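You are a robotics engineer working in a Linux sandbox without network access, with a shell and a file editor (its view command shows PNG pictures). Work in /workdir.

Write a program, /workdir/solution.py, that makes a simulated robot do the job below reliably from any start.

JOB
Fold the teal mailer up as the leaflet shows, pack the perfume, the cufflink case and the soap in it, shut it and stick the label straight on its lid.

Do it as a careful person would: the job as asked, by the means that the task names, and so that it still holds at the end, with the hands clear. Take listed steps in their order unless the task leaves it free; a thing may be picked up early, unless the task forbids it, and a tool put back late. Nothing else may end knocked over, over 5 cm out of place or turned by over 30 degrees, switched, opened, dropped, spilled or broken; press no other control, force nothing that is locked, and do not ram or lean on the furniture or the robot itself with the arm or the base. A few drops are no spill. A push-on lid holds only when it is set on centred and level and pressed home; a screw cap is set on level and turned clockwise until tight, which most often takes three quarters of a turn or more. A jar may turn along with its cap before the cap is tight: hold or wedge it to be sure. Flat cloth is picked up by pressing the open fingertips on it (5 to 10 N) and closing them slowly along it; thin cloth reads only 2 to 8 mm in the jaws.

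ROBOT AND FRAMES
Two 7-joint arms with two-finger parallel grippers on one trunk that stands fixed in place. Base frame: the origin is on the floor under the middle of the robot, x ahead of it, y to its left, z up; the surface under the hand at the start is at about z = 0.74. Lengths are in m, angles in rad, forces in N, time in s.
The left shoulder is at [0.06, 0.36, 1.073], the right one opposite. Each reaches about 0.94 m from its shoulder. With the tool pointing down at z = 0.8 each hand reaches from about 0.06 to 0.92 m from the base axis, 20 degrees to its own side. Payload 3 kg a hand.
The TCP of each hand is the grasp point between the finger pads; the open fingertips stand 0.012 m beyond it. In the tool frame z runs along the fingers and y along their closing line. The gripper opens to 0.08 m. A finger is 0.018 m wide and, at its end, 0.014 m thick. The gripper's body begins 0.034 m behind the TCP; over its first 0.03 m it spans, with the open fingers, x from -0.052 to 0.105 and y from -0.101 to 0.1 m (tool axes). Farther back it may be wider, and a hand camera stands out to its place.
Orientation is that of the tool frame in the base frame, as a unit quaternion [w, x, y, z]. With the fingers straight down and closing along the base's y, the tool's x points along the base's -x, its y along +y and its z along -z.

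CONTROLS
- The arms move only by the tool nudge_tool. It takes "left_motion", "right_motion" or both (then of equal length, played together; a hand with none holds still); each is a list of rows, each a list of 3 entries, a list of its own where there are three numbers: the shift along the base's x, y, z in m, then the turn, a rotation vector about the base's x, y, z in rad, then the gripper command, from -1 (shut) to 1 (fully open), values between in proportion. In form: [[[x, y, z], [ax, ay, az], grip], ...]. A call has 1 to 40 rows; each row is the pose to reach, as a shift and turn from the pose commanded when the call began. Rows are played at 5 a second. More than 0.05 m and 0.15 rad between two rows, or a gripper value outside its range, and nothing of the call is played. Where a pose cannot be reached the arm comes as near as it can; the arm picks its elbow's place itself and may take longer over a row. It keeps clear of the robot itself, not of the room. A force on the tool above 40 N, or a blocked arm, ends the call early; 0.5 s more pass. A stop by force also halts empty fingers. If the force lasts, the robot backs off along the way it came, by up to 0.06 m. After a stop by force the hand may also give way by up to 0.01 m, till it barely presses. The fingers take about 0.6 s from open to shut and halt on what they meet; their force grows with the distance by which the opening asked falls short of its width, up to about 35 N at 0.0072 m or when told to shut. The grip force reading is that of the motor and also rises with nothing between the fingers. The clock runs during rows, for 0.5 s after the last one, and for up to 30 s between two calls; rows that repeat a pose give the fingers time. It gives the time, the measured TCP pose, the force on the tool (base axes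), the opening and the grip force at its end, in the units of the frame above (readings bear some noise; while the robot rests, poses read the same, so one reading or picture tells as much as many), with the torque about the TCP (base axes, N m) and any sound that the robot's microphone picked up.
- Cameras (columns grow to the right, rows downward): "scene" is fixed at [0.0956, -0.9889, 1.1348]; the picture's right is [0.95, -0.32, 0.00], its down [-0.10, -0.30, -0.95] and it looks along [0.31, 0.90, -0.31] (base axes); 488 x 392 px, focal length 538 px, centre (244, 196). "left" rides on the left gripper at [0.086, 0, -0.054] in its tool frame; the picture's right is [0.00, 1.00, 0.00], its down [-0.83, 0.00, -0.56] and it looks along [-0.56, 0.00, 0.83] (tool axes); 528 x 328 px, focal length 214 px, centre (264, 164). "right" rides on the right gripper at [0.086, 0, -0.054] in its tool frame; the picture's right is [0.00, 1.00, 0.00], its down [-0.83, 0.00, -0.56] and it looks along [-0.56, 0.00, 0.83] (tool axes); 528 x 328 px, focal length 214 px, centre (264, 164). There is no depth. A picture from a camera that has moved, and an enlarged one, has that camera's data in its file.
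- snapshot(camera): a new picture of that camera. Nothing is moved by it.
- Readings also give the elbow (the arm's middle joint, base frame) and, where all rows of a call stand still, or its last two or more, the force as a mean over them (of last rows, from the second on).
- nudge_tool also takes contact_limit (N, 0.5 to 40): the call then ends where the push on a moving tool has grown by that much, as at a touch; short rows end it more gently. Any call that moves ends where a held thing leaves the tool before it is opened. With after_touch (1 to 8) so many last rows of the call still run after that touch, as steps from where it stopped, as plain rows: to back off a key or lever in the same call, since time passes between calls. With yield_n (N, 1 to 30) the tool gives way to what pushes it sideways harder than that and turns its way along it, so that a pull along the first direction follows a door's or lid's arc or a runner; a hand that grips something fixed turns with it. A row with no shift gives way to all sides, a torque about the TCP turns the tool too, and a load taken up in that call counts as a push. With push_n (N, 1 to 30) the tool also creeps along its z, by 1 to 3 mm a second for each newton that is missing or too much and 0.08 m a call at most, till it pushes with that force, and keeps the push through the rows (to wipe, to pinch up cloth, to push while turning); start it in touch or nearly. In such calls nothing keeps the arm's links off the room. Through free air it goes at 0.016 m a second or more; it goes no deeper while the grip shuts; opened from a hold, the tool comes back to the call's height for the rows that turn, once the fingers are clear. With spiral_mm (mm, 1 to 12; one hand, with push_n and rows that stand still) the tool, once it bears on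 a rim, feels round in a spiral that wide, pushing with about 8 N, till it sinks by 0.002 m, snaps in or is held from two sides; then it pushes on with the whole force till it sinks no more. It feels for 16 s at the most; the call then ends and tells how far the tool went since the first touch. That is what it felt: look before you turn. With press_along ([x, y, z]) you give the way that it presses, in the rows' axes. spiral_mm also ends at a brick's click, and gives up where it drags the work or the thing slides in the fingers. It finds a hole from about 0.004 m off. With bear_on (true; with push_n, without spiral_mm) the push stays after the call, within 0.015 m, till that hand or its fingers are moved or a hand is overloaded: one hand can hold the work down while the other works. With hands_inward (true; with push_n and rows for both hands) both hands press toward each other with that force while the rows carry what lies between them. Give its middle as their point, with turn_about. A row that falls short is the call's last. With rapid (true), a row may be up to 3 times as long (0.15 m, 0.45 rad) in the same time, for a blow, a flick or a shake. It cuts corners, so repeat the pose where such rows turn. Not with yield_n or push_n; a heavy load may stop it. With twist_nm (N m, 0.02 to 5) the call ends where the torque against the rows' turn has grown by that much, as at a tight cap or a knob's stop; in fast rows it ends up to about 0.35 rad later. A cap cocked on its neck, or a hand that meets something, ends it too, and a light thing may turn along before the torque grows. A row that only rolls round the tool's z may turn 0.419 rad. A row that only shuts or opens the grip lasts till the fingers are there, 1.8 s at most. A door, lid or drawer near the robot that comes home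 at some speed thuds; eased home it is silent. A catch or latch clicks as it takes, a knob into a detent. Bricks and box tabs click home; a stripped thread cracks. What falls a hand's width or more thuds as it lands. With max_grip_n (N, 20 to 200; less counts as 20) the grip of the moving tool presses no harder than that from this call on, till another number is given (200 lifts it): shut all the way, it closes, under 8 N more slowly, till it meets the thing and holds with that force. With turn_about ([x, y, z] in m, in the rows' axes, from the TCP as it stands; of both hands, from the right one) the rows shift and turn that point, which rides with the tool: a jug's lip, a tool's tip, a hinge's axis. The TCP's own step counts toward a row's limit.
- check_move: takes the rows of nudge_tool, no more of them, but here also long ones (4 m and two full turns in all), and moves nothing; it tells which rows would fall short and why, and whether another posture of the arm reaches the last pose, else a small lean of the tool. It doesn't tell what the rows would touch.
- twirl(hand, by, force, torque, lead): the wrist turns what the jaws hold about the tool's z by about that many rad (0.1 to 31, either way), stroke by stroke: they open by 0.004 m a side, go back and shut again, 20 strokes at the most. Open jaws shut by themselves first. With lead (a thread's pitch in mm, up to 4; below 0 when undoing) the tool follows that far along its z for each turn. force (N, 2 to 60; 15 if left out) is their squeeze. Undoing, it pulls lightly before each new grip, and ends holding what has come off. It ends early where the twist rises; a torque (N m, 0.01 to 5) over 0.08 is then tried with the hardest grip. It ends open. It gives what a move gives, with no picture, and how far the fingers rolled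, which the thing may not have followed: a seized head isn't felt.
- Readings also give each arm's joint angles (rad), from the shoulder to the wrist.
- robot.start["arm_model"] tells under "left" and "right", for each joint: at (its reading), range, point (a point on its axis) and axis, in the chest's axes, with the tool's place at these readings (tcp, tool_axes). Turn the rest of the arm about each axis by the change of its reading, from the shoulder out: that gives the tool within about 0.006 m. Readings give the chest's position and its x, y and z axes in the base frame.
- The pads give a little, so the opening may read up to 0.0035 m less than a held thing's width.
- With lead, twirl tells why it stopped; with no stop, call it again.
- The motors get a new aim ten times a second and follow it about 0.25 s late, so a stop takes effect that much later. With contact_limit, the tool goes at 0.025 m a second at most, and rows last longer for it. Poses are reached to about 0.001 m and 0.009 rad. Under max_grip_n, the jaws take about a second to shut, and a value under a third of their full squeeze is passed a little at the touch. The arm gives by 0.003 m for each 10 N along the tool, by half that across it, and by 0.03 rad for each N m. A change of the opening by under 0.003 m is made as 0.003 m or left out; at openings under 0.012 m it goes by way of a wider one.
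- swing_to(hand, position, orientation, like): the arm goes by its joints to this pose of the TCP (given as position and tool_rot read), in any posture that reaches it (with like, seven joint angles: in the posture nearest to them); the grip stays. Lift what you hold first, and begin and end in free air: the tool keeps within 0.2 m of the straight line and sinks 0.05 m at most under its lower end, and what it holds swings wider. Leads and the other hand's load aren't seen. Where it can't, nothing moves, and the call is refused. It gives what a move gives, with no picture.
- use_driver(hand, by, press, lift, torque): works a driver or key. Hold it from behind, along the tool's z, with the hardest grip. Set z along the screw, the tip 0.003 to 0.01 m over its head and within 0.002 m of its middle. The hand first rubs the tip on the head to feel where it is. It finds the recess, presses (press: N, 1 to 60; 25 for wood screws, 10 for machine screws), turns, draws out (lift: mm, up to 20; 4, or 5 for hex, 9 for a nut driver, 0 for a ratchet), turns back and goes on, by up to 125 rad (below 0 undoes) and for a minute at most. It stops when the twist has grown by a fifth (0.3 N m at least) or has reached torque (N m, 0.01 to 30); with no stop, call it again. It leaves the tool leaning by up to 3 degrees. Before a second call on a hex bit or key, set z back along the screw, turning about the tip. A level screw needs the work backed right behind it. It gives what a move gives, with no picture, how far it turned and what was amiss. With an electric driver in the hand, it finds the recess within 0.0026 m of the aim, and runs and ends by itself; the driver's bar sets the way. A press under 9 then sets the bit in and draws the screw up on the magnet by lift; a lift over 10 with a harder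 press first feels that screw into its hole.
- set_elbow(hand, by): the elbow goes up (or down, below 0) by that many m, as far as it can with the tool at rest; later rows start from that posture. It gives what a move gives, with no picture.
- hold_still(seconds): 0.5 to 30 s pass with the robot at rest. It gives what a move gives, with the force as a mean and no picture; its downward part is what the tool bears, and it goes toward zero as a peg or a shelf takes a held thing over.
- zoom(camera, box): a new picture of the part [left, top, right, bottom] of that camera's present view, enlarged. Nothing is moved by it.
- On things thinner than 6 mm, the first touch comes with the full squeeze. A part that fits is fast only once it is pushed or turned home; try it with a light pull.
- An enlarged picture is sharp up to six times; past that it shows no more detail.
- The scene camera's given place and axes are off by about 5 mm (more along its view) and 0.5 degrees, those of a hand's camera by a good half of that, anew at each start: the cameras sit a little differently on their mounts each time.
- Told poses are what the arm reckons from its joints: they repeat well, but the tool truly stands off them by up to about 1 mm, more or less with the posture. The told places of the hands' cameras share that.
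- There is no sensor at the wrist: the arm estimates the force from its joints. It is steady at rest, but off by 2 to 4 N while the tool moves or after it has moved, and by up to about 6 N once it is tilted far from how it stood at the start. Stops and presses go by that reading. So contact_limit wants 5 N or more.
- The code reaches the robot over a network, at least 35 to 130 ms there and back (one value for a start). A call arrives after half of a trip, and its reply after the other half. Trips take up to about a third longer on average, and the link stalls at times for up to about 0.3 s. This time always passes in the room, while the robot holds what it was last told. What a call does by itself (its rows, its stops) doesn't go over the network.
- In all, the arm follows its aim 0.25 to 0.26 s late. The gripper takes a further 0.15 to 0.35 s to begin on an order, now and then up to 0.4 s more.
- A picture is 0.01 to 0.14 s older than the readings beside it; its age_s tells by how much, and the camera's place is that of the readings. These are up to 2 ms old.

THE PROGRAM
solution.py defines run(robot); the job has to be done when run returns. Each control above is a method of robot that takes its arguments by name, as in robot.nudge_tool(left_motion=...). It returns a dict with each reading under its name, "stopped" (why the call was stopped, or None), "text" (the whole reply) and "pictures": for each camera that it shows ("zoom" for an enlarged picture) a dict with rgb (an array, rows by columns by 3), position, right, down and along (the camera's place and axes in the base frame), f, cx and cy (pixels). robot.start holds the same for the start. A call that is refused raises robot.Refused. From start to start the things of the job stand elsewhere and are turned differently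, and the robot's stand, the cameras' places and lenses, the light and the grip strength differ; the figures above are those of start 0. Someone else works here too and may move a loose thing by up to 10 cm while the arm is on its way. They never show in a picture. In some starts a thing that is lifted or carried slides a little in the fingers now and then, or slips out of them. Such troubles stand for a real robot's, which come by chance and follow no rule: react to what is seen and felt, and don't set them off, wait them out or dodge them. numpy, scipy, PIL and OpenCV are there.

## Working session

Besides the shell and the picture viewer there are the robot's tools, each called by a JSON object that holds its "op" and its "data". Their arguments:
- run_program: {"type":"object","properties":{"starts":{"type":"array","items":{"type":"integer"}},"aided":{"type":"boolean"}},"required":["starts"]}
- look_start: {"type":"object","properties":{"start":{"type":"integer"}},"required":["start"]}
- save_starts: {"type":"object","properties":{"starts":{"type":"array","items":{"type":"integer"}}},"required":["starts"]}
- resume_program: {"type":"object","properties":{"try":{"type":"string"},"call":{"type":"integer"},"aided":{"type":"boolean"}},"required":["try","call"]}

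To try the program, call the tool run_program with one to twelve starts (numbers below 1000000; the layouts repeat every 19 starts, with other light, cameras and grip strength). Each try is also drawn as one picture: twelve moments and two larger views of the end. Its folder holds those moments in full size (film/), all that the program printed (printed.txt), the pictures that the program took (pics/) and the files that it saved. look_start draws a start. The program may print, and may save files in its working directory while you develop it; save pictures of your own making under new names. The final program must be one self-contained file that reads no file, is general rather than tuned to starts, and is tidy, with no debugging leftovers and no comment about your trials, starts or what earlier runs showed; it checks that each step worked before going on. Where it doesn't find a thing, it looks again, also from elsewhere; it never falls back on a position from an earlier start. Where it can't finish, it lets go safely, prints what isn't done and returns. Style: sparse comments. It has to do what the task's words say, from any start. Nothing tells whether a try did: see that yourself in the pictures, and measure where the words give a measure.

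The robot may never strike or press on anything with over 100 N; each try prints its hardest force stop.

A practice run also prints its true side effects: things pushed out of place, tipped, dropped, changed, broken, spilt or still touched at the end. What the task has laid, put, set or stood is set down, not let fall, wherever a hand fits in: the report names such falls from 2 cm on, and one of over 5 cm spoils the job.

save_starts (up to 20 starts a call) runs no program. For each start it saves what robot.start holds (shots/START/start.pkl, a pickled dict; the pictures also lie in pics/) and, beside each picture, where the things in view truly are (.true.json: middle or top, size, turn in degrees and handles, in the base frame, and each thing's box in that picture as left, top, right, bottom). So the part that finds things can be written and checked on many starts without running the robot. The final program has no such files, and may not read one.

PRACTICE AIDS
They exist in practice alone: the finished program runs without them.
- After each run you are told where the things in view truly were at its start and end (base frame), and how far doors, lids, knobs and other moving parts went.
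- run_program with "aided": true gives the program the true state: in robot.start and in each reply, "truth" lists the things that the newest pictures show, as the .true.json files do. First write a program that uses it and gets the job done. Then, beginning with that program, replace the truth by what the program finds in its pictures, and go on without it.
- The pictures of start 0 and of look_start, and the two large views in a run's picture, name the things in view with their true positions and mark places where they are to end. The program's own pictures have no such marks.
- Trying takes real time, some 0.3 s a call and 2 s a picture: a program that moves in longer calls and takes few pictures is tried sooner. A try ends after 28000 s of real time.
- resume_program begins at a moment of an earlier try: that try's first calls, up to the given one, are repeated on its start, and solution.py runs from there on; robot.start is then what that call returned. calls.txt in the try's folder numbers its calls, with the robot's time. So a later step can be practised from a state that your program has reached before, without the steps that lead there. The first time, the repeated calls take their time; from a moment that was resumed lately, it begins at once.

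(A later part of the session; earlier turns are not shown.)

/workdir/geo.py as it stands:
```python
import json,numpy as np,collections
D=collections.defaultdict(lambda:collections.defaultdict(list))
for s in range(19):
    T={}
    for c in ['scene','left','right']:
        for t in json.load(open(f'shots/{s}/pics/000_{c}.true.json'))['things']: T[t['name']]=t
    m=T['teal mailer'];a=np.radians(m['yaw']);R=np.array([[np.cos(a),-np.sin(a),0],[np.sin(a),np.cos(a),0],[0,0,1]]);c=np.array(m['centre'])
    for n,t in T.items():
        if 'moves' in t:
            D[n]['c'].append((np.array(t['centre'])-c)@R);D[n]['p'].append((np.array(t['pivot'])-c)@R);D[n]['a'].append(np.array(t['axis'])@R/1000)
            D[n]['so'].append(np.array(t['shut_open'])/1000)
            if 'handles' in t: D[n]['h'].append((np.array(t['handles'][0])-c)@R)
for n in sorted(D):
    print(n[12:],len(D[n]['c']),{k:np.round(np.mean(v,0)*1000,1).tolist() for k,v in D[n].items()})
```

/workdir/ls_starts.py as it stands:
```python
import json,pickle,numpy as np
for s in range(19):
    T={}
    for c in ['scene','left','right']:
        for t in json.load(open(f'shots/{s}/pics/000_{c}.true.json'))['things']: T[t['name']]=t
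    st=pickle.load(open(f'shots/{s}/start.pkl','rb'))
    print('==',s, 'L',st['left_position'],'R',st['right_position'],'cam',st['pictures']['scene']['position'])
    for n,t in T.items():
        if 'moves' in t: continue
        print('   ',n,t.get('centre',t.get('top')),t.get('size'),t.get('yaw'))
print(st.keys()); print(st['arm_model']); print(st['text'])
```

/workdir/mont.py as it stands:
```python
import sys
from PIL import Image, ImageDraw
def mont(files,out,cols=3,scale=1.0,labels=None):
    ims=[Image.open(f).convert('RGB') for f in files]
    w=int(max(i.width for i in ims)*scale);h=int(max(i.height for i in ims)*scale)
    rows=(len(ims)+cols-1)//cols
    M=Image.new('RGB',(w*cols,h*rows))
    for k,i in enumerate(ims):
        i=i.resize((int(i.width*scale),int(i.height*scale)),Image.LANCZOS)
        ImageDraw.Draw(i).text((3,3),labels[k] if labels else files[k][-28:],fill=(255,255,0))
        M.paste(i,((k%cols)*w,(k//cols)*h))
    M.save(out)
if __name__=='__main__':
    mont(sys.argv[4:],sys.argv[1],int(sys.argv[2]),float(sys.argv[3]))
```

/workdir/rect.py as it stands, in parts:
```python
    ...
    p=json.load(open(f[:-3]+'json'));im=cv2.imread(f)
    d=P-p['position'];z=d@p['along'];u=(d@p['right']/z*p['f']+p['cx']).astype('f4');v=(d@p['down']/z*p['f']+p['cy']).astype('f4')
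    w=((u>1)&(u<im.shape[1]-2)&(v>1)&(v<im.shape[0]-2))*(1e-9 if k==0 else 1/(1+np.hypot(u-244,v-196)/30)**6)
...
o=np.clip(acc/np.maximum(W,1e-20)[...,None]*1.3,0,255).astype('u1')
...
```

View /tmp/m.png

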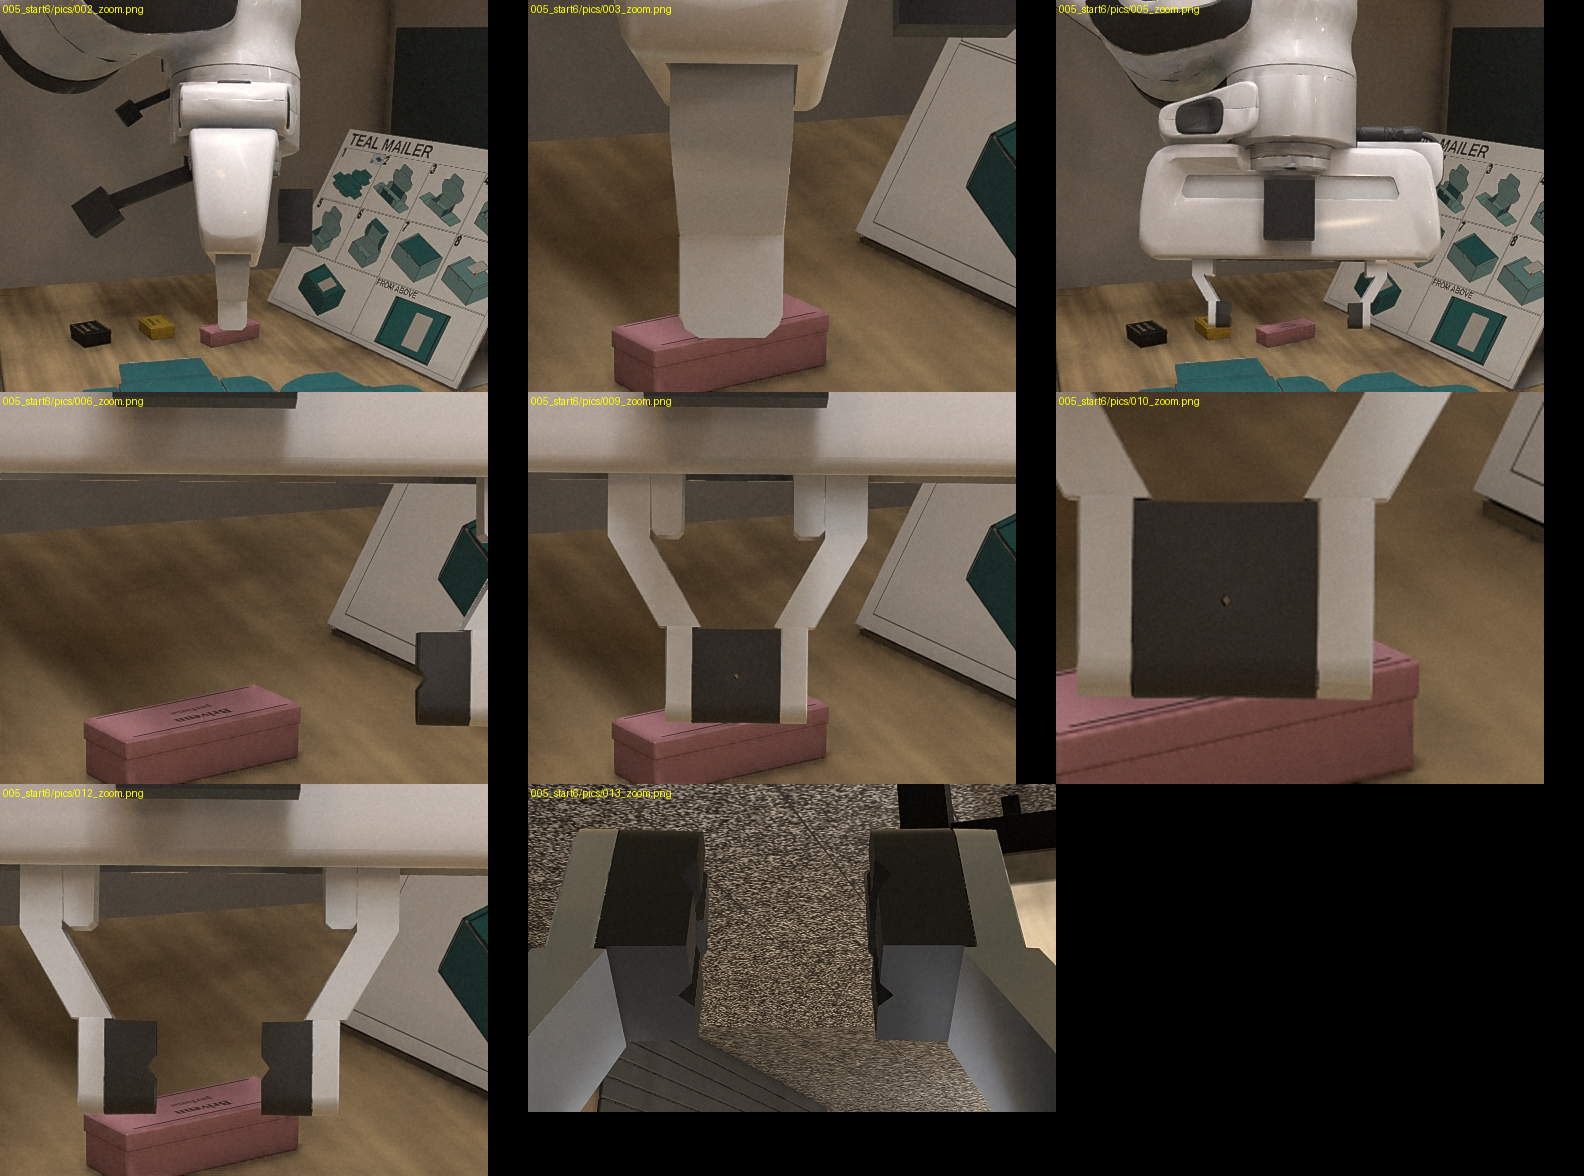

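```bash
mkdir -p /workdir/dev; cd /workdir; mv geo.py rect.py ls_starts.py mont.py dev/; cat > dev/core0.py <<'E'
import numpy as np
from scipy.spatial.transform import Rotation as Rot

HANDS = ("left", "right")
TIP = 12.0


def rot(axis, deg):
    a = np.array({"x": (1, 0, 0), "y": (0, 1, 0), "z": (0, 0, 1)}[axis] if isinstance(axis, str) else axis, float)
    return Rot.from_rotvec(a / np.linalg.norm(a) * np.radians(deg)).as_matrix()


def sind(a):
    return np.sin(np.radians(a))


def cosd(a):
    return np.cos(np.radians(a))


def down(cam, *leans):
    """Fingers down, camera toward azimuth cam; each lean (azimuth, angle) tips the wrist that way."""
    R = rot("z", cam) @ np.diag([1.0, -1.0, -1.0])
    for az, ang in leans:
        R = rot((-sind(az), cosd(az), 0), ang) @ R
    return R


class Pose:
    """TCP (mm), tool axes and jaw opening (mm)."""

    def __init__(self, p, R, w=0.0):
        self.p, self.R, self.w = np.array(p, float), R, w

    def shifted(self, d):
        return Pose(self.p + d, self.R, self.w)

    def up(self, dz):
        return self.shifted((0, 0, dz))

    def jaws(self, w):
        return Pose(self.p, self.R, w)

    def toward(self, o, t):
        v = Rot.from_matrix(o.R @ self.R.T).as_rotvec()
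        return Pose(self.p + (o.p - self.p) * t, Rot.from_rotvec(v * t).as_matrix() @ self.R, self.w + (o.w - self.w) * t)

    def gap(self, o):
        return np.linalg.norm(o.p - self.p), Rot.from_matrix(o.R @ self.R.T).magnitude()


class Frame:
    def __init__(self, o, yaw):
        self.o, self.yaw, self.R = np.array(o, float), yaw, rot("z", yaw)

    def world(self, p):
        return np.asarray(p, float) @ self.R.T + self.o

    def local(self, p):
        return (np.asarray(p, float) - self.o) @ self.R

    def pose(self, p, R, w=0.0, at=(0, 0, 0)):
        """The pose that puts the tool point `at` (from the fingertips' middle) on the local point p."""
        R = self.R @ R
        return Pose(self.world(p) - R @ (np.array(at, float) + (0, 0, TIP)), R, w)


class Arms:
    def __init__(self, robot):
        self.robot, self.last = robot, robot.start
        self.cmd = {h: self.measured(h) for h in HANDS}

    def measured(self, h):
        w, x, y, z = self.last[h + "_tool_rot"]
        return Pose(np.array(self.last[h + "_position"]) * 1000, Rot.from_quat([x, y, z, w]).as_matrix(),
                    min(80.0, max(0.0, self.last[h + "_width"] * 1000)))

    def force(self, h):
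        return np.array(self.last.get(h + "_mean force", self.last[h + "_wrist_force"]))

    def rows(self, h, poses):
        c = self.cmd[h]
        return [[((q.p - c.p) / 1000).tolist(), Rot.from_matrix(q.R @ c.R.T).as_rotvec().tolist(),
                 float(np.clip(q.w / 40 - 1, -1, 1))] for q in poses]

    def move(self, paths, step=40.0, turn=0.14, **opts):
        paths = {h: p if isinstance(p, list) else [p] for h, p in paths.items()}
        n = max(len(p) for p in paths.values())
        paths = {h: [self.cmd[h]] + p + p[-1:] * (n - len(p)) for h, p in paths.items()}
        fine = {h: [] for h in paths}
        for i in range(n):
            gaps = np.array([p[i].gap(p[i + 1]) for p in paths.values()])
            k = max(1, int(np.ceil((gaps / (step, turn)).max() - 1e-6)))
            for h, p in paths.items():
                fine[h] += [p[i].toward(p[i + 1], (j + 1) / k).jaws(p[i + 1].w) for j in range(k)]
        for i in range(0, len(next(iter(fine.values()))), 40):
            part = {h: f[i:i + 40] for h, f in fine.items()}
            self.last = self.robot.nudge_tool(**{h + "_motion": self.rows(h, f) for h, f in part.items()}, **opts)
            for h, f in part.items():
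                self.cmd[h] = self.measured(h).jaws(f[-1].w) if self.last["stopped"] else f[-1]
            if self.last["stopped"]:
                return False
        return True

    def swing(self, h, q, **kw):
        x, y, z, w = Rot.from_matrix(q.R).as_quat()
        self.last = self.robot.swing_to(hand=h, position=(q.p / 1000).tolist(), orientation=[w, x, y, z], **kw)
        self.cmd[h] = q.jaws(self.cmd[h].w)
E
cat > dev/dbg.py <<'E'

KNOWN=('time_s','left_','right_','chest','left joints allow','right joints allow')
def extra(r):
    return ' | '.join(l for l in r['text'].split('\n') if not l.startswith(KNOWN))
def truth(r):
    return {t['name'].replace('teal mailer ',''):t for t in r.get('truth',[])}
def ab(n): return ''.join(w[0] for w in n.split()).upper() if n!='lid' else 'LID'
def angles(r):
    T=truth(r);m=T.get('teal mailer')
    s=' '.join(f"{ab(n)}={t['now']:.0f}" for n,t in T.items() if 'now' in t and abs(t['now'])>.5)
    return s+(f" M={[round(v*1000) for v in m['centre']]},{m['yaw']},{m['tilt']}" if m else '')
def tframe(r):
    m=truth(r)['teal mailer'];return Frame([m['centre'][0]*1000,m['centre'][1]*1000,740],m['yaw'])
def log(A,tag,hands=HANDS):
    s=f"{tag} t={A.last['time_s']}"
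    for h in hands:
        m=A.measured(h);c=A.cmd[h]
        s+=f" {h[0]}:e={np.round(m.p-c.p,1).tolist()},{np.degrees(m.gap(c)[1]):.1f} F={np.round(A.force(h),1).tolist()}"
    print(s.replace(', ',','),angles(A.last),extra(A.last))
def zoomat(A,X,r_mm,cam='scene'):
    if cam=='scene':
        if not hasattr(A,'sc'): A.sc=(A.robot.start['pictures'].get('scene') or A.robot.snapshot(camera='scene')['pictures']['scene'])
        p=A.sc
    else: p=A.robot.snapshot(camera=cam)['pictures'][cam]
    d=np.array(X)/1000-p['position'];z=d@p['along'];u=np.array([d@p['right'],d@p['down']])/z*p['f']+[p['cx'],p['cy']]
    H,W=p['rgb'].shape[:2];r=min(r_mm/1000/z*p['f'],H/2-1);rx=r*W/H
    u=np.clip(u,[rx,r],[W-rx,H-r])
    return A.robot.zoom(camera=cam,box=[int(u[0]-rx),int(u[1]-r),int(u[0]+rx),int(u[1]+r)])
E
cat > dev/e1.py <<'E'
def run(robot):
    A=Arms(robot);M=tframe(robot.start)
    RL=down(180,(180,15)); RR=down(0,(0,15))
    A.move({'left':M.pose((-60,20,120),RL),'right':M.pose((60,-150,120),RR)});log(A,'above')
    A.move({'left':M.pose((-50,20,12),RL),'right':M.pose((60,-150,12),down(0))});log(A,'near')
    for z in (5,3,1,-1,-3,-5):
        A.move({'left':M.pose((-50,20,max(z+3,-1)),RL),'right':M.pose((60,-150,z),down(0))});log(A,f'z{z}')
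    A.move({'right':M.pose((60,-150,10),down(0))});log(A,'up')
    r=zoomat(A,M.world((30,-60,30)),120);print(list(truth(r)))
E
cat > mk <<'E'
#!/bin/bash
cd /workdir; cat dev/core0.py dev/dbg.py "$@" > solution.py
E
cat > last <<'E'
#!/bin/bash
cd /workdir; ls -d runs/* | tail -${1:-1} | head -1
E
chmod +x mk last; ./mk dev/e1.py
```

```text
(no output)
```

{"op": "run_program", "data": {"starts": [6], "aided": true}}

```text
start 6: the program ran to its end; ended at 11 s after 10 calls; force stops 0; side effects: gift mailer is still touched; picture: runs/006_start6/film.png
truly, at the start (base frame, m): teal mailer middle [0.433, -0.085, 0.741], turned -94.0 degrees; perfume middle [0.56, 0.192, 0.751], turned -163.0 degrees; teal mailer inside top [0.437, -0.085, 0.743], turned -94.0 degrees; cufflink case middle [0.374, 0.243, 0.75], turned 105.0 degrees; soap middle [0.468, 0.248, 0.749], turned 98.0 degrees; label middle [0.567, -0.399, 0.815], turned -77.0 degrees; teal mailer left inner wall middle [0.446, 0.104, 0.741], turned to 0.0 degrees (shut 90.0, open 0.0); teal mailer left wall top middle [0.443, 0.071, 0.741], turned to 0.0 degrees (shut 90.0, open 0.0); teal mailer left back ear middle [0.528, 0.023, 0.741], turned to 0.0 degrees (shut 90.0, open 0.0); teal mailer left outer wall middle [0.441, 0.037, 0.741], turned to -0.0 degrees (shut 90.0, open 0.0); leaflet middle [0.808, 0.16, 0.873], turned -77.0 degrees; teal mailer right back ear middle [0.513, -0.204, 0.741], turned to 0.0 degrees (shut 90.0, open 0.0); teal mailer right outer wall middle [0.425, -0.206, 0.741], turned to -0.0 degrees (shut 90.0, open 0.0); teal mailer right wall top middle [0.422, -0.24, 0.741], turned to 0.0 degrees (shut 90.0, open 0.0); teal mailer left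 lid wing middle [0.618, 0.005, 0.741], turned to 0.0 degrees (shut 90.0, open 0.0); teal mailer right inner wall middle [0.42, -0.273, 0.741], turned to 0.0 degrees (shut 90.0, open 0.0)
truly, at the end (base frame, m): teal mailer middle [0.433, -0.085, 0.741], turned -94.0 degrees; perfume middle [0.56, 0.192, 0.751], turned -163.0 degrees; teal mailer inside top [0.437, -0.085, 0.743], turned -94.0 degrees; soap middle [0.468, 0.248, 0.749], turned 98.0 degrees; label middle [0.567, -0.399, 0.815], turned -77.0 degrees; teal mailer left outer wall middle [0.441, 0.037, 0.741], turned to 0.0 degrees (shut 90.0, open 0.0); teal mailer right front ear middle [0.337, -0.192, 0.742], turned to 0.0 degrees (shut 90.0, open 0.0); teal mailer back wall middle [0.522, -0.091, 0.741], turned to 0.0 degrees (shut 90.0, open 0.0); teal mailer front wall middle [0.344, -0.079, 0.742], turned to 0.0 degrees (shut 90.0, open 0.0); teal mailer left back ear middle [0.529, 0.023, 0.742], turned to 0.0 degrees (shut 90.0, open 0.0); teal mailer left wall top middle [0.443, 0.07, 0.742], turned to -0.0 degrees (shut 90.0, open 0.0); teal mailer left inner wall middle [0.446, 0.104, 0.742], turned to -0.0 degrees (shut 90.0, open 0.0); teal mailer right outer wall middle [0.425, -0.206, 0.742], turned to 0.0 degrees (shut 90.0, open 0.0); teal mailer left lid wing middle [0.618, 0.005, 0.741], turned to 0.0 degrees (shut 90.0, open 0.0); teal mailer lid middle [0.61, -0.096, 0.741], turned to 0.0 degrees (shut 90.0, open 0.0); teal mailer right wall top middle [0.423, -0.24, 0.742], turned to -0.0 degrees (shut 90.0, open 0.0)
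truly, parts that move: teal mailer left inner wall turns from 90 (shut) to 0 (open) degrees: 0 at the start, 0 to 0 on the way, -0 at the end; teal mailer left wall top turns from 90 (shut) to 0 (open) degrees: 0 at the start, 0 to 0 on the way, -0 at the end; teal mailer left back ear turns from 90 (shut) to 0 (open) degrees: 0 at the start, 0 to 0 on the way, 0 at the end; teal mailer left outer wall turns from 90 (shut) to 0 (open) degrees: -0 at the start, -0 to -0 on the way, 0 at the end; teal mailer right back ear turns from 90 (shut) to 0 (open) degrees: 0 at the start, 0 to 0 on the way, 0 at the end; teal mailer right outer wall turns from 90 (shut) to 0 (open) degrees: -0 at the start, -0 to -0 on the way, 0 at the end; teal mailer right wall top turns from 90 (shut) to 0 (open) degrees: 0 at the start, 0 to 0 on the way, -0 at the end; teal mailer left lid wing turns from 90 (shut) to 0 (open) degrees: 0 at the start, 0 to 0 on the way, 0 at the end
above t=3.3 l:e=[0.2,0.4,0.1],0.3 F=[0.4,0.8,-0.3] r:e=[0.2,-0.1,-0.1],0.1 F=[0.0,0.8,0.5]  M=[433, -85, 741],-94.0,0 
near t=4.6 l:e=[0.2,0.8,0.0],0.2 F=[-0.2,0.4,-0.3] r:e=[0.1,0.6,0.1],0.2 F=[-0.9,0.3,-0.3]  M=[433, -85, 741],-94.0,0 
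z5 t=5.4 l:e=[0.1,0.1,0.2],0.2 F=[0.4,0.5,1.1] r:e=[0.0,-0.0,0.3],0.2 F=[-1.0,0.6,1.0]  M=[433, -85, 741],-94.0,0 
z3 t=6.2 l:e=[0.3,0.2,-0.1],0.3 F=[0.5,-1.7,0.6] r:e=[-0.1,0.1,-0.1],0.2 F=[-1.2,-0.1,1.2]  M=[433, -85, 742],-94.0,0 
z1 t=7.0 l:e=[0.4,0.1,1.4],0.3 F=[-0.4,-0.7,3.9] r:e=[-0.1,0.2,0.0],0.2 F=[-0.4,-0.2,1.7]  M=[433, -85, 741],-94.0,0 
z-1 t=8.0 l:e=[0.5,0.1,3.4],0.2 F=[-0.9,-0.1,6.1] r:e=[-0.1,-0.0,1.5],0.2 F=[-3.7,-0.7,8.0]  M=[433, -85, 741],-94.0,0 
z-3 t=8.8 l:e=[0.3,0.1,5.4],0.2 F=[-2.7,1.3,11.6] r:e=[-0.1,-0.0,3.4],0.2 F=[-2.4,-0.3,9.9]  M=[433, -85, 741],-94.0,0 
z-5 t=9.6 l:e=[0.3,0.1,6.3],0.2 F=[-3.3,1.8,14.1] r:e=[-0.1,-0.0,5.4],0.3 F=[-3.2,-1.2,16.2]  M=[433, -85, 741],-94.0,0 
up t=10.4 l:e=[0.4,0.1,6.3],0.2 F=[-3.3,2.1,13.9] r:e=[-0.7,-0.1,0.1],0.2 F=[-1.2,0.1,0.9]  M=[433, -85, 741],-94.0,0 
['teal mailer', 'perfume', 'inside', 'cufflink case', 'soap', 'label', 'left outer wall', 'right front ear', 'back wall', 'front wall', 'left back ear', 'left wall top', 'left front ear', 'left inner wall', 'right outer wall', 'left lid wing']
```

```bash
cd /workdir; sed -i 's/^TIP = 12.0/TIP = 12.4/' dev/core0.py; cat > dev/e1.py <<'E'
def run(robot):
    A=Arms(robot);M=tframe(robot.start)
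    RL=down(180,(180,15)); RR=down(0)
    F=lambda y,z:M.pose((50,y,z),RR,at=(0,-13.6,0))
    A.move({'left':M.pose((-60,20,120),RL),'right':F(-130,120)})
    A.move({'left':[M.pose((-60,20,12),RL),M.pose((-60,20,-2),RL)],'right':[F(-130,12),F(-124,.5)]});log(A,'near')
    A.last.update(zoomat(A,M.world((30,-80,20)),60))
    for y in (-121,-120,-119,-118,-117):
        A.move({'right':F(y,.5)});log(A,f'y{y}',['right'])
    for a in (2,5,10,15,20,30,40):
        A.move({'right':F(-59-58*cosd(a),.5+58*sind(a))});log(A,f'a{a}',['right'])
    zoomat(A,M.world((30,-80,20)),60)
    A.move({'right':F(-135,38)});log(A,'rel',['right'])
    A.last=robot.hold_still(seconds=5);log(A,'5s',['right'])
E
./mk dev/e1.py
```

```text
(no output)
```

{"op": "run_program", "data": {"starts": [6], "aided": true}}

```text
start 6: the program ran to its end; ended at 21 s after 18 calls; force stops 0; side effects: gift mailer is still touched; picture: runs/007_start6/film.png
truly, at the start (base frame, m): teal mailer middle [0.433, -0.085, 0.741], turned -94.0 degrees; perfume middle [0.56, 0.192, 0.751], turned -163.0 degrees; teal mailer inside top [0.437, -0.085, 0.743], turned -94.0 degrees; cufflink case middle [0.374, 0.243, 0.75], turned 105.0 degrees; soap middle [0.468, 0.248, 0.749], turned 98.0 degrees; label middle [0.567, -0.399, 0.815], turned -77.0 degrees; teal mailer left inner wall middle [0.446, 0.104, 0.741], turned to 0.0 degrees (shut 90.0, open 0.0); teal mailer left wall top middle [0.443, 0.071, 0.741], turned to 0.0 degrees (shut 90.0, open 0.0); teal mailer left back ear middle [0.528, 0.023, 0.741], turned to 0.0 degrees (shut 90.0, open 0.0); teal mailer left outer wall middle [0.441, 0.037, 0.741], turned to -0.0 degrees (shut 90.0, open 0.0); leaflet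 middle [0.808, 0.16, 0.873], turned -77.0 degrees; teal mailer right back ear middle [0.513, -0.204, 0.741], turned to 0.0 degrees (shut 90.0, open 0.0); teal mailer right outer wall middle [0.425, -0.206, 0.741], turned to -0.0 degrees (shut 90.0, open 0.0); teal mailer right wall top middle [0.422, -0.24, 0.741], turned to 0.0 degrees (shut 90.0, open 0.0); teal mailer left lid wing middle [0.618, 0.005, 0.741], turned to 0.0 degrees (shut 90.0, open 0.0); teal mailer right inner wall middle [0.42, -0.273, 0.741], turned to 0.0 degrees (shut 90.0, open 0.0)
truly, at the end (base frame, m): teal mailer middle [0.434, -0.086, 0.741], turned -94.0 degrees; perfume middle [0.56, 0.192, 0.751], turned -163.0 degrees; teal mailer inside top [0.438, -0.086, 0.743], turned -94.0 degrees; soap middle [0.468, 0.248, 0.749], turned 98.0 degrees; label middle [0.567, -0.399, 0.815], turned -77.0 degrees; teal mailer left outer wall middle [0.442, 0.036, 0.742], turned to 0.0 degrees (shut 90.0, open 0.0); teal mailer left back ear middle [0.529, 0.022, 0.742], turned to 0.0 degrees (shut 90.0, open 0.0); teal mailer front wall middle [0.345, -0.08, 0.742], turned to 0.3 degrees (shut 90.0, open 0.0); teal mailer back wall middle [0.524, -0.091, 0.741], turned to 0.0 degrees (shut 90.0, open 0.0); teal mailer left wall top middle [0.444, 0.07, 0.742], turned to -0.0 degrees (shut 90.0, open 0.0); teal mailer right front ear middle [0.339, -0.194, 0.742], turned to 0.0 degrees (shut 90.0, open 0.0); teal mailer left front ear middle [0.353, 0.033, 0.742], turned to 0.0 degrees (shut 90.0, open 0.0); teal mailer left inner wall middle [0.446, 0.103, 0.742], turned to -0.0 degrees (shut 90.0, open 0.0); teal mailer left lid wing middle [0.619, 0.005, 0.742], turned to 0.0 degrees (shut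 90.0, open 0.0); teal mailer lid middle [0.612, -0.097, 0.741], turned to -0.0 degrees (shut 90.0, open 0.0); teal mailer right outer wall middle [0.427, -0.207, 0.742], turned to -0.0 degrees (shut 90.0, open 0.0)
truly, parts that move: teal mailer left inner wall turns from 90 (shut) to 0 (open) degrees: 0 at the start, 0 to 0 on the way, -0 at the end; teal mailer left wall top turns from 90 (shut) to 0 (open) degrees: 0 at the start, 0 to 0 on the way, -0 at the end; teal mailer left back ear turns from 90 (shut) to 0 (open) degrees: 0 at the start, 0 to 0 on the way, 0 at the end; teal mailer left outer wall turns from 90 (shut) to 0 (open) degrees: -0 at the start, -0 to -0 on the way, 0 at the end; teal mailer right back ear turns from 90 (shut) to 0 (open) degrees: 0 at the start, 0 to 0 on the way, 0 at the end; teal mailer right outer wall turns from 90 (shut) to 0 (open) degrees: -0 at the start, -0 to -0 on the way, -0 at the end; teal mailer right wall top turns from 90 (shut) to 0 (open) degrees: 0 at the start, 0 to 0 on the way, 0 at the end; teal mailer left lid wing turns from 90 (shut) to 0 (open) degrees: 0 at the start, 0 to 0 on the way, 0 at the end
near t=4.4 l:e=[0.4,-0.3,6.9],0.2 F=[-2.2,2.2,17.8] r:e=[-0.4,0.4,-0.3],0.2 F=[-0.4,0.6,0.8]  M=[434, -85, 741],-94.0,0 
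y-121 t=5.3 r:e=[-0.3,0.2,-0.2],0.2 F=[-1.2,0.5,0.5]  M=[434, -85, 741],-94.0,0 
y-120 t=6.1 r:e=[-0.6,0.2,0.2],0.2 F=[-0.8,0.5,0.1]  M=[434, -85, 741],-94.0,0 
y-119 t=6.9 r:e=[-0.6,-0.3,0.1],0.2 F=[-0.4,0.9,0.9]  M=[434, -85, 741],-94.0,0 
y-118 t=7.7 r:e=[-0.7,0.3,0.3],0.2 F=[-2.5,-0.1,0.5]  M=[434, -85, 741],-94.0,0 
y-117 t=8.4 r:e=[-0.6,-0.5,0.2],0.2 F=[-3.9,-0.4,0.4]  M=[434, -85, 741],-94.0,0 
a2 t=9.2 r:e=[-0.9,-0.7,-0.9],0.2 F=[-3.7,-1.8,0.6] FW=1 M=[434, -85, 741],-94.0,0 
a5 t=10.1 r:e=[-0.9,-0.5,-1.0],0.2 F=[-3.6,-1.1,-1.1] FW=4 M=[434, -85, 741],-94.0,0 
a10 t=10.8 r:e=[-0.2,0.2,-0.4],0.2 F=[-0.7,-0.5,0.6]  M=[434, -86, 741],-94.0,0 
a15 t=11.7 r:e=[0.3,-0.3,-0.3],0.2 F=[0.0,-2.0,0.6]  M=[434, -86, 741],-94.0,0 
a20 t=12.5 r:e=[0.3,-0.5,-0.0],0.2 F=[-1.1,-0.3,0.8]  M=[434, -86, 741],-94.0,0 
a30 t=13.3 r:e=[-0.1,-0.4,0.2],0.2 F=[-2.4,0.6,0.3]  M=[434, -86, 741],-94.0,0 
a40 t=14.1 r:e=[0.2,-0.4,0.7],0.2 F=[-1.7,0.2,-0.6]  M=[434, -86, 741],-94.0,0 
rel t=15.0 r:e=[0.0,-0.1,0.4],0.4 F=[-0.1,-0.2,0.7]  M=[434, -86, 741],-94.0,0 
5s t=20.6 r:e=[0.2,-0.1,-0.1],0.2 F=[-0.5,-0.2,1.0]  M=[434, -86, 741],-94.0,0
```

```bash
cd /workdir; cat > dev/e1.py <<'E'
def run(robot):
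    A=Arms(robot);M=tframe(robot.start)
    RL=down(180,(180,15)); RR=down(0)
    F=lambda y,z:M.pose((50,y,z),RR,at=(0,-13.6,0))
    A.move({'left':M.pose((-60,20,120),RL),'right':F(-130,120)})
    A.move({'left':[M.pose((-60,20,12),RL),M.pose((-60,20,-4),RL)],'right':[F(-130,12),F(-124,.2)]})
    A.last.update(zoomat(A,M.world((30,-100,10)),25))
    for r in (56,54):
        A.move({'right':[F(-130,12),F(-124,.2),F(-59-r,.0)]});log(A,f'r{r}',['right'])
        for a in (4,10,16):
            A.move({'right':F(-59-r*cosd(a),r*sind(a))});log(A,f'a{a}',['right'])
        A.move({'right':F(-135,16)});log(A,'rel',['right'])
    RR=down(0,(-90,3))
    F=lambda y,z:M.pose((50,y,z),RR,80,at=(0,40,0))
    A.move({'right':[F(-135,40).jaws(0),F(-135,40)]})
    for r in (57,):
        A.move({'right':[F(-130,12),F(-124,.8),F(-59-r,.6)]});log(A,f'pad r{r}',['right'])
        for a in (4,10,16,25,35):
            A.move({'right':F(-59-r*cosd(a),r*sind(a))});log(A,f'a{a}',['right'])
        A.move({'right':F(-135,36)});log(A,'rel',['right'])
    zoomat(A,M.world((30,-100,10)),25)
E
./mk dev/e1.py
```

```text
(no output)
```

{"op": "run_program", "data": {"starts": [6], "aided": true}}

```text
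start 6: the program ran to its end; ended at 22 s after 22 calls; force stops 2, the hardest at 53 N; side effects: none; picture: runs/008_start6/film.png
truly, at the start (base frame, m): teal mailer middle [0.433, -0.085, 0.741], turned -94.0 degrees; perfume middle [0.56, 0.192, 0.751], turned -163.0 degrees; teal mailer inside top [0.437, -0.085, 0.743], turned -94.0 degrees; cufflink case middle [0.374, 0.243, 0.75], turned 105.0 degrees; soap middle [0.468, 0.248, 0.749], turned 98.0 degrees; label middle [0.567, -0.399, 0.815], turned -77.0 degrees; teal mailer left inner wall middle [0.446, 0.104, 0.741], turned to 0.0 degrees (shut 90.0, open 0.0); teal mailer left wall top middle [0.443, 0.071, 0.741], turned to 0.0 degrees (shut 90.0, open 0.0); teal mailer left back ear middle [0.528, 0.023, 0.741], turned to 0.0 degrees (shut 90.0, open 0.0); teal mailer left outer wall middle [0.441, 0.037, 0.741], turned to -0.0 degrees (shut 90.0, open 0.0); leaflet middle [0.808, 0.16, 0.873], turned -77.0 degrees; teal mailer right back ear middle [0.513, -0.204, 0.741], turned to 0.0 degrees (shut 90.0, open 0.0); teal mailer right outer wall middle [0.425, -0.206, 0.741], turned to -0.0 degrees (shut 90.0, open 0.0); teal mailer right wall top middle [0.422, -0.24, 0.741], turned to 0.0 degrees (shut 90.0, open 0.0); teal mailer left lid wing middle [0.618, 0.005, 0.741], turned to 0.0 degrees (shut 90.0, open 0.0); teal mailer right inner wall middle [0.42, -0.273, 0.741], turned to 0.0 degrees (shut 90.0, open 0.0)
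truly, at the end (base frame, m): teal mailer middle [0.44, -0.084, 0.741], turned -93.0 degrees; perfume middle [0.56, 0.192, 0.751], turned -163.0 degrees; teal mailer inside top [0.444, -0.084, 0.743], turned -93.0 degrees; soap middle [0.468, 0.248, 0.749], turned 98.0 degrees; label middle [0.567, -0.399, 0.815], turned -77.0 degrees; teal mailer left outer wall middle [0.447, 0.037, 0.742], turned to 0.0 degrees (shut 90.0, open 0.0); teal mailer front wall middle [0.351, -0.079, 0.742], turned to 0.3 degrees (shut 90.0, open 0.0); teal mailer right front ear middle [0.346, -0.193, 0.742], turned to 0.0 degrees (shut 90.0, open 0.0); teal mailer left back ear middle [0.534, 0.025, 0.742], turned to 0.0 degrees (shut 90.0, open 0.0); teal mailer left wall top middle [0.449, 0.071, 0.742], turned to -0.0 degrees (shut 90.0, open 0.0); teal mailer back wall middle [0.53, -0.089, 0.741], turned to -0.0 degrees (shut 90.0, open 0.0); teal mailer left front ear middle [0.358, 0.034, 0.742], turned to 0.0 degrees (shut 90.0, open 0.0); teal mailer left inner wall middle [0.45, 0.104, 0.742], turned to -0.0 degrees (shut 90.0, open 0.0); teal mailer right outer wall middle [0.433, -0.205, 0.742], turned to 0.0 degrees (shut 90.0, open 0.0); teal mailer right wall top middle [0.431, -0.239, 0.742], turned to 0.0 degrees (shut 90.0, open 0.0); teal mailer left lid wing middle [0.624, 0.008, 0.742], turned to 0.0 degrees (shut 90.0, open 0.0)
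truly, parts that move: teal mailer left inner wall turns from 90 (shut) to 0 (open) degrees: 0 at the start, 0 to 0 on the way, -0 at the end; teal mailer left wall top turns from 90 (shut) to 0 (open) degrees: 0 at the start, 0 to 0 on the way, -0 at the end; teal mailer left back ear turns from 90 (shut) to 0 (open) degrees: 0 at the start, 0 to 0 on the way, 0 at the end; teal mailer left outer wall turns from 90 (shut) to 0 (open) degrees: -0 at the start, -0 to -0 on the way, 0 at the end; teal mailer right back ear turns from 90 (shut) to 0 (open) degrees: 0 at the start, 0 to 0 on the way, 0 at the end; teal mailer right outer wall turns from 90 (shut) to 0 (open) degrees: -0 at the start, -0 to -0 on the way, 0 at the end; teal mailer right wall top turns from 90 (shut) to 0 (open) degrees: 0 at the start, 0 to 0 on the way, 0 at the end; teal mailer left lid wing turns from 90 (shut) to 0 (open) degrees: 0 at the start, 0 to 0 on the way, 0 at the end
r56 t=6.1 r:e=[-0.0,-0.2,0.3],0.3 F=[-1.3,-0.6,-0.2]  M=[437, -84, 742],-93.0,0 stops so far: 1, the hardest at 53 N
a4 t=6.9 r:e=[-0.4,-0.3,-0.3],0.2 F=[-0.3,-0.5,0.2]  M=[437, -84, 742],-93.0,0 stops so far: 1, the hardest at 53 N
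a10 t=7.7 r:e=[-0.7,-0.2,0.2],0.3 F=[-1.8,-0.8,-0.2]  M=[437, -84, 742],-93.0,0 stops so far: 1, the hardest at 53 N
a16 t=8.5 r:e=[-0.4,-0.0,0.1],0.2 F=[-0.7,-0.1,0.2]  M=[437, -84, 742],-93.0,0 stops so far: 1, the hardest at 53 N
rel t=9.3 r:e=[0.1,-0.4,0.5],0.2 F=[-1.2,-0.4,0.0]  M=[437, -84, 742],-93.0,0 stops so far: 1, the hardest at 53 N
r54 t=10.6 r:e=[0.0,0.0,0.0],0.0 F=[-1.2,0.5,1.2]  M=[437, -84, 741],-93.0,0 stops so far: 2, the hardest at 53 N | stopped in row 3 (right hand): the force on the tool passed its limit at 40 N (the readings are from after the stop); the commanded pose is now the measured one
a4 t=11.5 r:e=[0.3,-0.2,-0.3],0.1 F=[-0.5,-1.7,0.5]  M=[440, -84, 742],-93.0,0 stops so far: 2, the hardest at 53 N
a10 t=12.3 r:e=[-0.5,0.0,-0.5],0.2 F=[-0.9,-0.7,0.7]  M=[440, -84, 742],-93.0,0 stops so far: 2, the hardest at 53 N
a16 t=13.1 r:e=[-0.1,-0.1,-0.4],0.2 F=[-1.6,-0.3,-0.8]  M=[440, -84, 742],-93.0,0 stops so far: 2, the hardest at 53 N
rel t=13.9 r:e=[0.4,-0.5,-0.4],0.3 F=[-1.0,0.2,-0.4]  M=[440, -84, 742],-93.0,0 stops so far: 2, the hardest at 53 N
pad r57 t=17.1 r:e=[-0.6,-0.2,0.0],0.2 F=[-1.0,-1.3,0.7]  M=[440, -84, 742],-93.0,0 stops so far: 2, the hardest at 53 N
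a4 t=17.9 r:e=[-0.3,-0.3,-0.4],0.1 F=[-0.2,0.0,0.3]  M=[440, -84, 742],-93.0,0 stops so far: 2, the hardest at 53 N
a10 t=18.6 r:e=[-0.1,-0.4,-0.2],0.1 F=[-1.4,0.6,-0.5]  M=[440, -84, 742],-93.0,0 stops so far: 2, the hardest at 53 N
a16 t=19.5 r:e=[0.0,0.1,0.4],0.0 F=[-1.4,-0.4,-0.6]  M=[440, -84, 742],-93.0,0 stops so far: 2, the hardest at 53 N
a25 t=20.3 r:e=[0.4,0.0,-0.2],0.2 F=[-0.1,-0.5,0.1]  M=[440, -84, 742],-93.0,0 stops so far: 2, the hardest at 53 N
a35 t=21.1 r:e=[-0.6,-0.5,0.4],0.2 F=[-0.8,-0.7,-0.4]  M=[440, -84, 742],-93.0,0 stops so far: 2, the hardest at 53 N
rel t=21.9 r:e=[-0.0,-0.5,0.3],0.0 F=[-1.6,0.2,-0.3]  M=[440, -84, 741],-93.0,0 stops so far: 2, the hardest at 53 N
```

```bash
cd /workdir; cat > dev/e1.py <<'E'
def ease(q,hs=(25,10,4,1.5,0)): return [q.up(h) for h in hs]
def run(robot):
    A=Arms(robot);M=tframe(robot.start)
    RL=down(180,(180,15)); RR=down(0)
    F=lambda y,z:M.pose((50,y,z),RR,at=(0,-13.6,0))
    A.move({'left':M.pose((-60,20,120),RL),'right':F(-130,120)})
    A.move({'left':ease(M.pose((-60,20,4.5),RL),(25,10,4,1,-2,-5,-8)),'right':ease(F(-124,.4))})
    A.last.update(zoomat(A,M.world((30,-100,10)),25));log(A,'hold')
    for r in (56,54):
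        A.move({'right':ease(F(-124,.4))+[F(-59-r,.2)]});log(A,f'r{r}',['right'])
        for a in (4,10,16):
            A.move({'right':F(-59-r*cosd(a),r*sind(a))});log(A,f'a{a}',['right'])
        A.move({'right':F(-135,16)});log(A,'rel',['right'])
    RR=down(0,(-90,3))
    F=lambda y,z:M.pose((50,y,z),RR,80,at=(0,40,0))
    A.move({'right':[F(-135,40).jaws(0),F(-135,40)]})
    for r in (56,):
        A.move({'right':ease(F(-124,1))+[F(-59-r,.8)]});log(A,f'pad r{r}',['right'])
        for a in (4,10,16,25,35):
            A.move({'right':F(-59-r*cosd(a),r*sind(a))});log(A,f'a{a}',['right'])
        A.move({'right':F(-135,36)});log(A,'rel',['right'])
    zoomat(A,M.world((30,-100,10)),25)
E
./mk dev/e1.py
```

```text
(no output)
```

{"op": "run_program", "data": {"starts": [6], "aided": true}}

```text
start 6: the program ran to its end; ended at 24 s after 22 calls; force stops 0; side effects: gift mailer is still touched; picture: runs/009_start6/film.png
truly, at the start (base frame, m): teal mailer middle [0.433, -0.085, 0.741], turned -94.0 degrees; perfume middle [0.56, 0.192, 0.751], turned -163.0 degrees; teal mailer inside top [0.437, -0.085, 0.743], turned -94.0 degrees; cufflink case middle [0.374, 0.243, 0.75], turned 105.0 degrees; soap middle [0.468, 0.248, 0.749], turned 98.0 degrees; label middle [0.567, -0.399, 0.815], turned -77.0 degrees; teal mailer left inner wall middle [0.446, 0.104, 0.741], turned to 0.0 degrees (shut 90.0, open 0.0); teal mailer left wall top middle [0.443, 0.071, 0.741], turned to 0.0 degrees (shut 90.0, open 0.0); teal mailer left back ear middle [0.528, 0.023, 0.741], turned to 0.0 degrees (shut 90.0, open 0.0); teal mailer left outer wall middle [0.441, 0.037, 0.741], turned to -0.0 degrees (shut 90.0, open 0.0); leaflet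 middle [0.808, 0.16, 0.873], turned -77.0 degrees; teal mailer right back ear middle [0.513, -0.204, 0.741], turned to 0.0 degrees (shut 90.0, open 0.0); teal mailer right outer wall middle [0.425, -0.206, 0.741], turned to -0.0 degrees (shut 90.0, open 0.0); teal mailer right wall top middle [0.422, -0.24, 0.741], turned to 0.0 degrees (shut 90.0, open 0.0); teal mailer left lid wing middle [0.618, 0.005, 0.741], turned to 0.0 degrees (shut 90.0, open 0.0); teal mailer right inner wall middle [0.42, -0.273, 0.741], turned to 0.0 degrees (shut 90.0, open 0.0)
truly, at the end (base frame, m): teal mailer middle [0.437, -0.086, 0.741], turned -92.0 degrees; perfume middle [0.56, 0.192, 0.751], turned -163.0 degrees; teal mailer inside top [0.441, -0.086, 0.743], turned -92.0 degrees; soap middle [0.468, 0.248, 0.749], turned 98.0 degrees; label middle [0.567, -0.399, 0.815], turned -77.0 degrees; teal mailer left outer wall middle [0.441, 0.036, 0.742], turned to 0.0 degrees (shut 90.0, open 0.0); teal mailer front wall middle [0.348, -0.083, 0.742], turned to 0.0 degrees (shut 90.0, open 0.0); teal mailer right front ear middle [0.345, -0.196, 0.742], turned to 0.0 degrees (shut 90.0, open 0.0); teal mailer left back ear middle [0.529, 0.025, 0.742], turned to 0.0 degrees (shut 90.0, open 0.0); teal mailer back wall middle [0.527, -0.089, 0.741], turned to 0.0 degrees (shut 90.0, open 0.0); teal mailer left wall top middle [0.442, 0.069, 0.742], turned to -0.0 degrees (shut 90.0, open 0.0); teal mailer left front ear middle [0.353, 0.031, 0.742], turned to 0.0 degrees (shut 90.0, open 0.0); teal mailer left inner wall middle [0.444, 0.103, 0.742], turned to -0.0 degrees (shut 90.0, open 0.0); teal mailer right outer wall middle [0.433, -0.207, 0.742], turned to -0.0 degrees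 (shut 90.0, open 0.0); teal mailer right wall top middle [0.432, -0.241, 0.742], turned to 0.0 degrees (shut 90.0, open 0.0); teal mailer left lid wing middle [0.619, 0.01, 0.742], turned to 0.0 degrees (shut 90.0, open 0.0)
truly, parts that move: teal mailer left inner wall turns from 90 (shut) to 0 (open) degrees: 0 at the start, 0 to 0 on the way, -0 at the end; teal mailer left wall top turns from 90 (shut) to 0 (open) degrees: 0 at the start, 0 to 0 on the way, -0 at the end; teal mailer left back ear turns from 90 (shut) to 0 (open) degrees: 0 at the start, 0 to 0 on the way, 0 at the end; teal mailer left outer wall turns from 90 (shut) to 0 (open) degrees: -0 at the start, -0 to -0 on the way, 0 at the end; teal mailer right back ear turns from 90 (shut) to 0 (open) degrees: 0 at the start, 0 to 0 on the way, 0 at the end; teal mailer right outer wall turns from 90 (shut) to 0 (open) degrees: -0 at the start, -0 to -0 on the way, -0 at the end; teal mailer right wall top turns from 90 (shut) to 0 (open) degrees: 0 at the start, 0 to 0 on the way, 0 at the end; teal mailer left lid wing turns from 90 (shut) to 0 (open) degrees: 0 at the start, 0 to 0 on the way, 0 at the end
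hold t=5.6 l:e=[0.7,0.3,8.3],0.3 F=[-3.5,2.0,19.0] r:e=[-0.0,0.2,0.3],0.2 F=[-1.3,-1.2,0.4]  M=[433, -85, 741],-94.0,0 12.84 times; it has an f, cx and cy of its own
r56 t=7.5 r:e=[-2.0,-1.2,-0.1],0.3 F=[-6.6,-1.4,2.3]  M=[435, -85, 741],-93.0,0 
a4 t=8.3 r:e=[-2.0,-1.2,-1.5],0.3 F=[-4.7,-2.9,-1.8] FW=2 M=[435, -85, 741],-93.0,0 
a10 t=9.1 r:e=[-1.7,-1.2,-1.5],0.4 F=[-4.7,-2.4,-2.5] FW=7 M=[435, -85, 741],-93.0,0 
a16 t=9.8 r:e=[-0.4,0.7,0.4],0.0 F=[-1.3,-0.5,-0.5]  M=[436, -86, 741],-93.0,0 
rel t=10.7 r:e=[0.0,0.0,-0.1],0.2 F=[-1.0,0.3,0.6]  M=[436, -86, 741],-93.0,0 
r54 t=12.4 r:e=[-1.7,-0.4,0.1],0.2 F=[-6.0,-1.1,2.5]  M=[436, -86, 741],-92.0,0 
a4 t=13.2 r:e=[-1.4,-0.9,-1.1],0.3 F=[-5.1,-0.7,-0.2] FW=2 M=[437, -86, 741],-92.0,0 
a10 t=14.1 r:e=[-1.1,-0.8,-1.1],0.4 F=[-4.3,-0.2,-2.0] FW=7 M=[437, -86, 741],-92.0,0 
a16 t=14.8 r:e=[-1.5,-0.4,-1.2],0.3 F=[-3.9,-1.5,-1.0] FW=11 M=[437, -86, 741],-92.0,0 
rel t=15.7 r:e=[0.0,0.0,0.2],0.2 F=[-1.1,-0.5,-0.4]  M=[437, -86, 741],-92.0,0 
pad r56 t=19.4 r:e=[0.3,-0.0,-0.2],0.2 F=[-1.3,-0.8,0.3]  M=[437, -86, 741],-92.0,0 
a4 t=20.2 r:e=[-0.2,-0.3,-0.8],0.2 F=[-0.7,-0.4,-0.9]  M=[437, -86, 741],-92.0,0 
a10 t=21.0 r:e=[0.1,0.1,-0.1],0.2 F=[0.1,-0.9,-0.9]  M=[437, -86, 741],-92.0,0 
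a16 t=21.8 r:e=[-0.1,-0.2,0.2],0.2 F=[-1.8,-0.2,-0.8]  M=[437, -86, 741],-92.0,0 
a25 t=22.6 r:e=[-0.2,0.2,-0.5],0.2 F=[-0.4,-0.2,0.1]  M=[437, -86, 741],-92.0,0 
a35 t=23.4 r:e=[-0.2,-0.2,0.1],0.2 F=[-1.3,0.6,-0.2]  M=[437, -86, 741],-92.0,0 
rel t=24.2 r:e=[-0.0,-0.1,-0.3],0.2 F=[-2.0,-0.9,0.5]  M=[437, -86, 741],-92.0,0
```

```bash
cd /workdir; sed -i "s/^KNOWN=(/KNOWN=('stops so far','enlarged',/" dev/dbg.py; cat >> dev/dbg.py <<'E'
def ease(q,hs=(25,10,4,1.5,0)): return [q.up(h) for h in hs]
def peek(A,X,r,cam='scene'):
    A.last['truth']=zoomat(A,X,r,cam).get('truth',[])
E
cat > dev/e1.py <<'E'
def run(robot):
    A=Arms(robot);M=tframe(robot.start)
    RL=down(180,(180,25)); RR=down(0)
    F=lambda y,z:M.pose((50,y,z),RR,at=(0,-13.6,0))
    A.move({'left':M.pose((-70,0,120),RL,80),'right':F(-130,120)})
    A.move({'left':ease(M.pose((-70,4,5.5),RL,80),(25,10,4,1,-2,-5,-8)),'right':ease(F(-124,.4))})
    peek(A,M.world((30,-100,10)),25);log(A,'hold')
    for r in (56,):
        A.move({'right':[F(-59-r,.2)]});log(A,f'r{r}',['right'])
        A.move({'right':[F(-59-r*cosd(a),r*sind(a)) for a in (3,8,15,22,30)]});log(A,f'30',['right'])
        peek(A,M.world((30,-100,20)),25)
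        A.move({'right':F(-135,30)});log(A,'rel',['right'])
    RR=down(0,(-90,3))
    F=lambda y,z:M.pose((50,y,z),RR,80,at=(0,40,0))
    A.move({'right':[F(-135,40).jaws(0),F(-135,40)]})
    for r in (56,):
        A.move({'right':ease(F(-124,1))+[F(-59-r,.8)]});log(A,f'pad r{r}',['right'])
        A.move({'right':[F(-59-r*cosd(a),r*sind(a)) for a in (3,8,15,22,30,38,45)]});log(A,f'45',['right'])
        peek(A,M.world((30,-100,30)),25)
        A.move({'right':F(-135,42)});log(A,'rel',['right'])
    A.last=robot.hold_still(seconds=5);log(A,'5s',['right'])
E
./mk dev/e1.py
```

```text
(no output)
```

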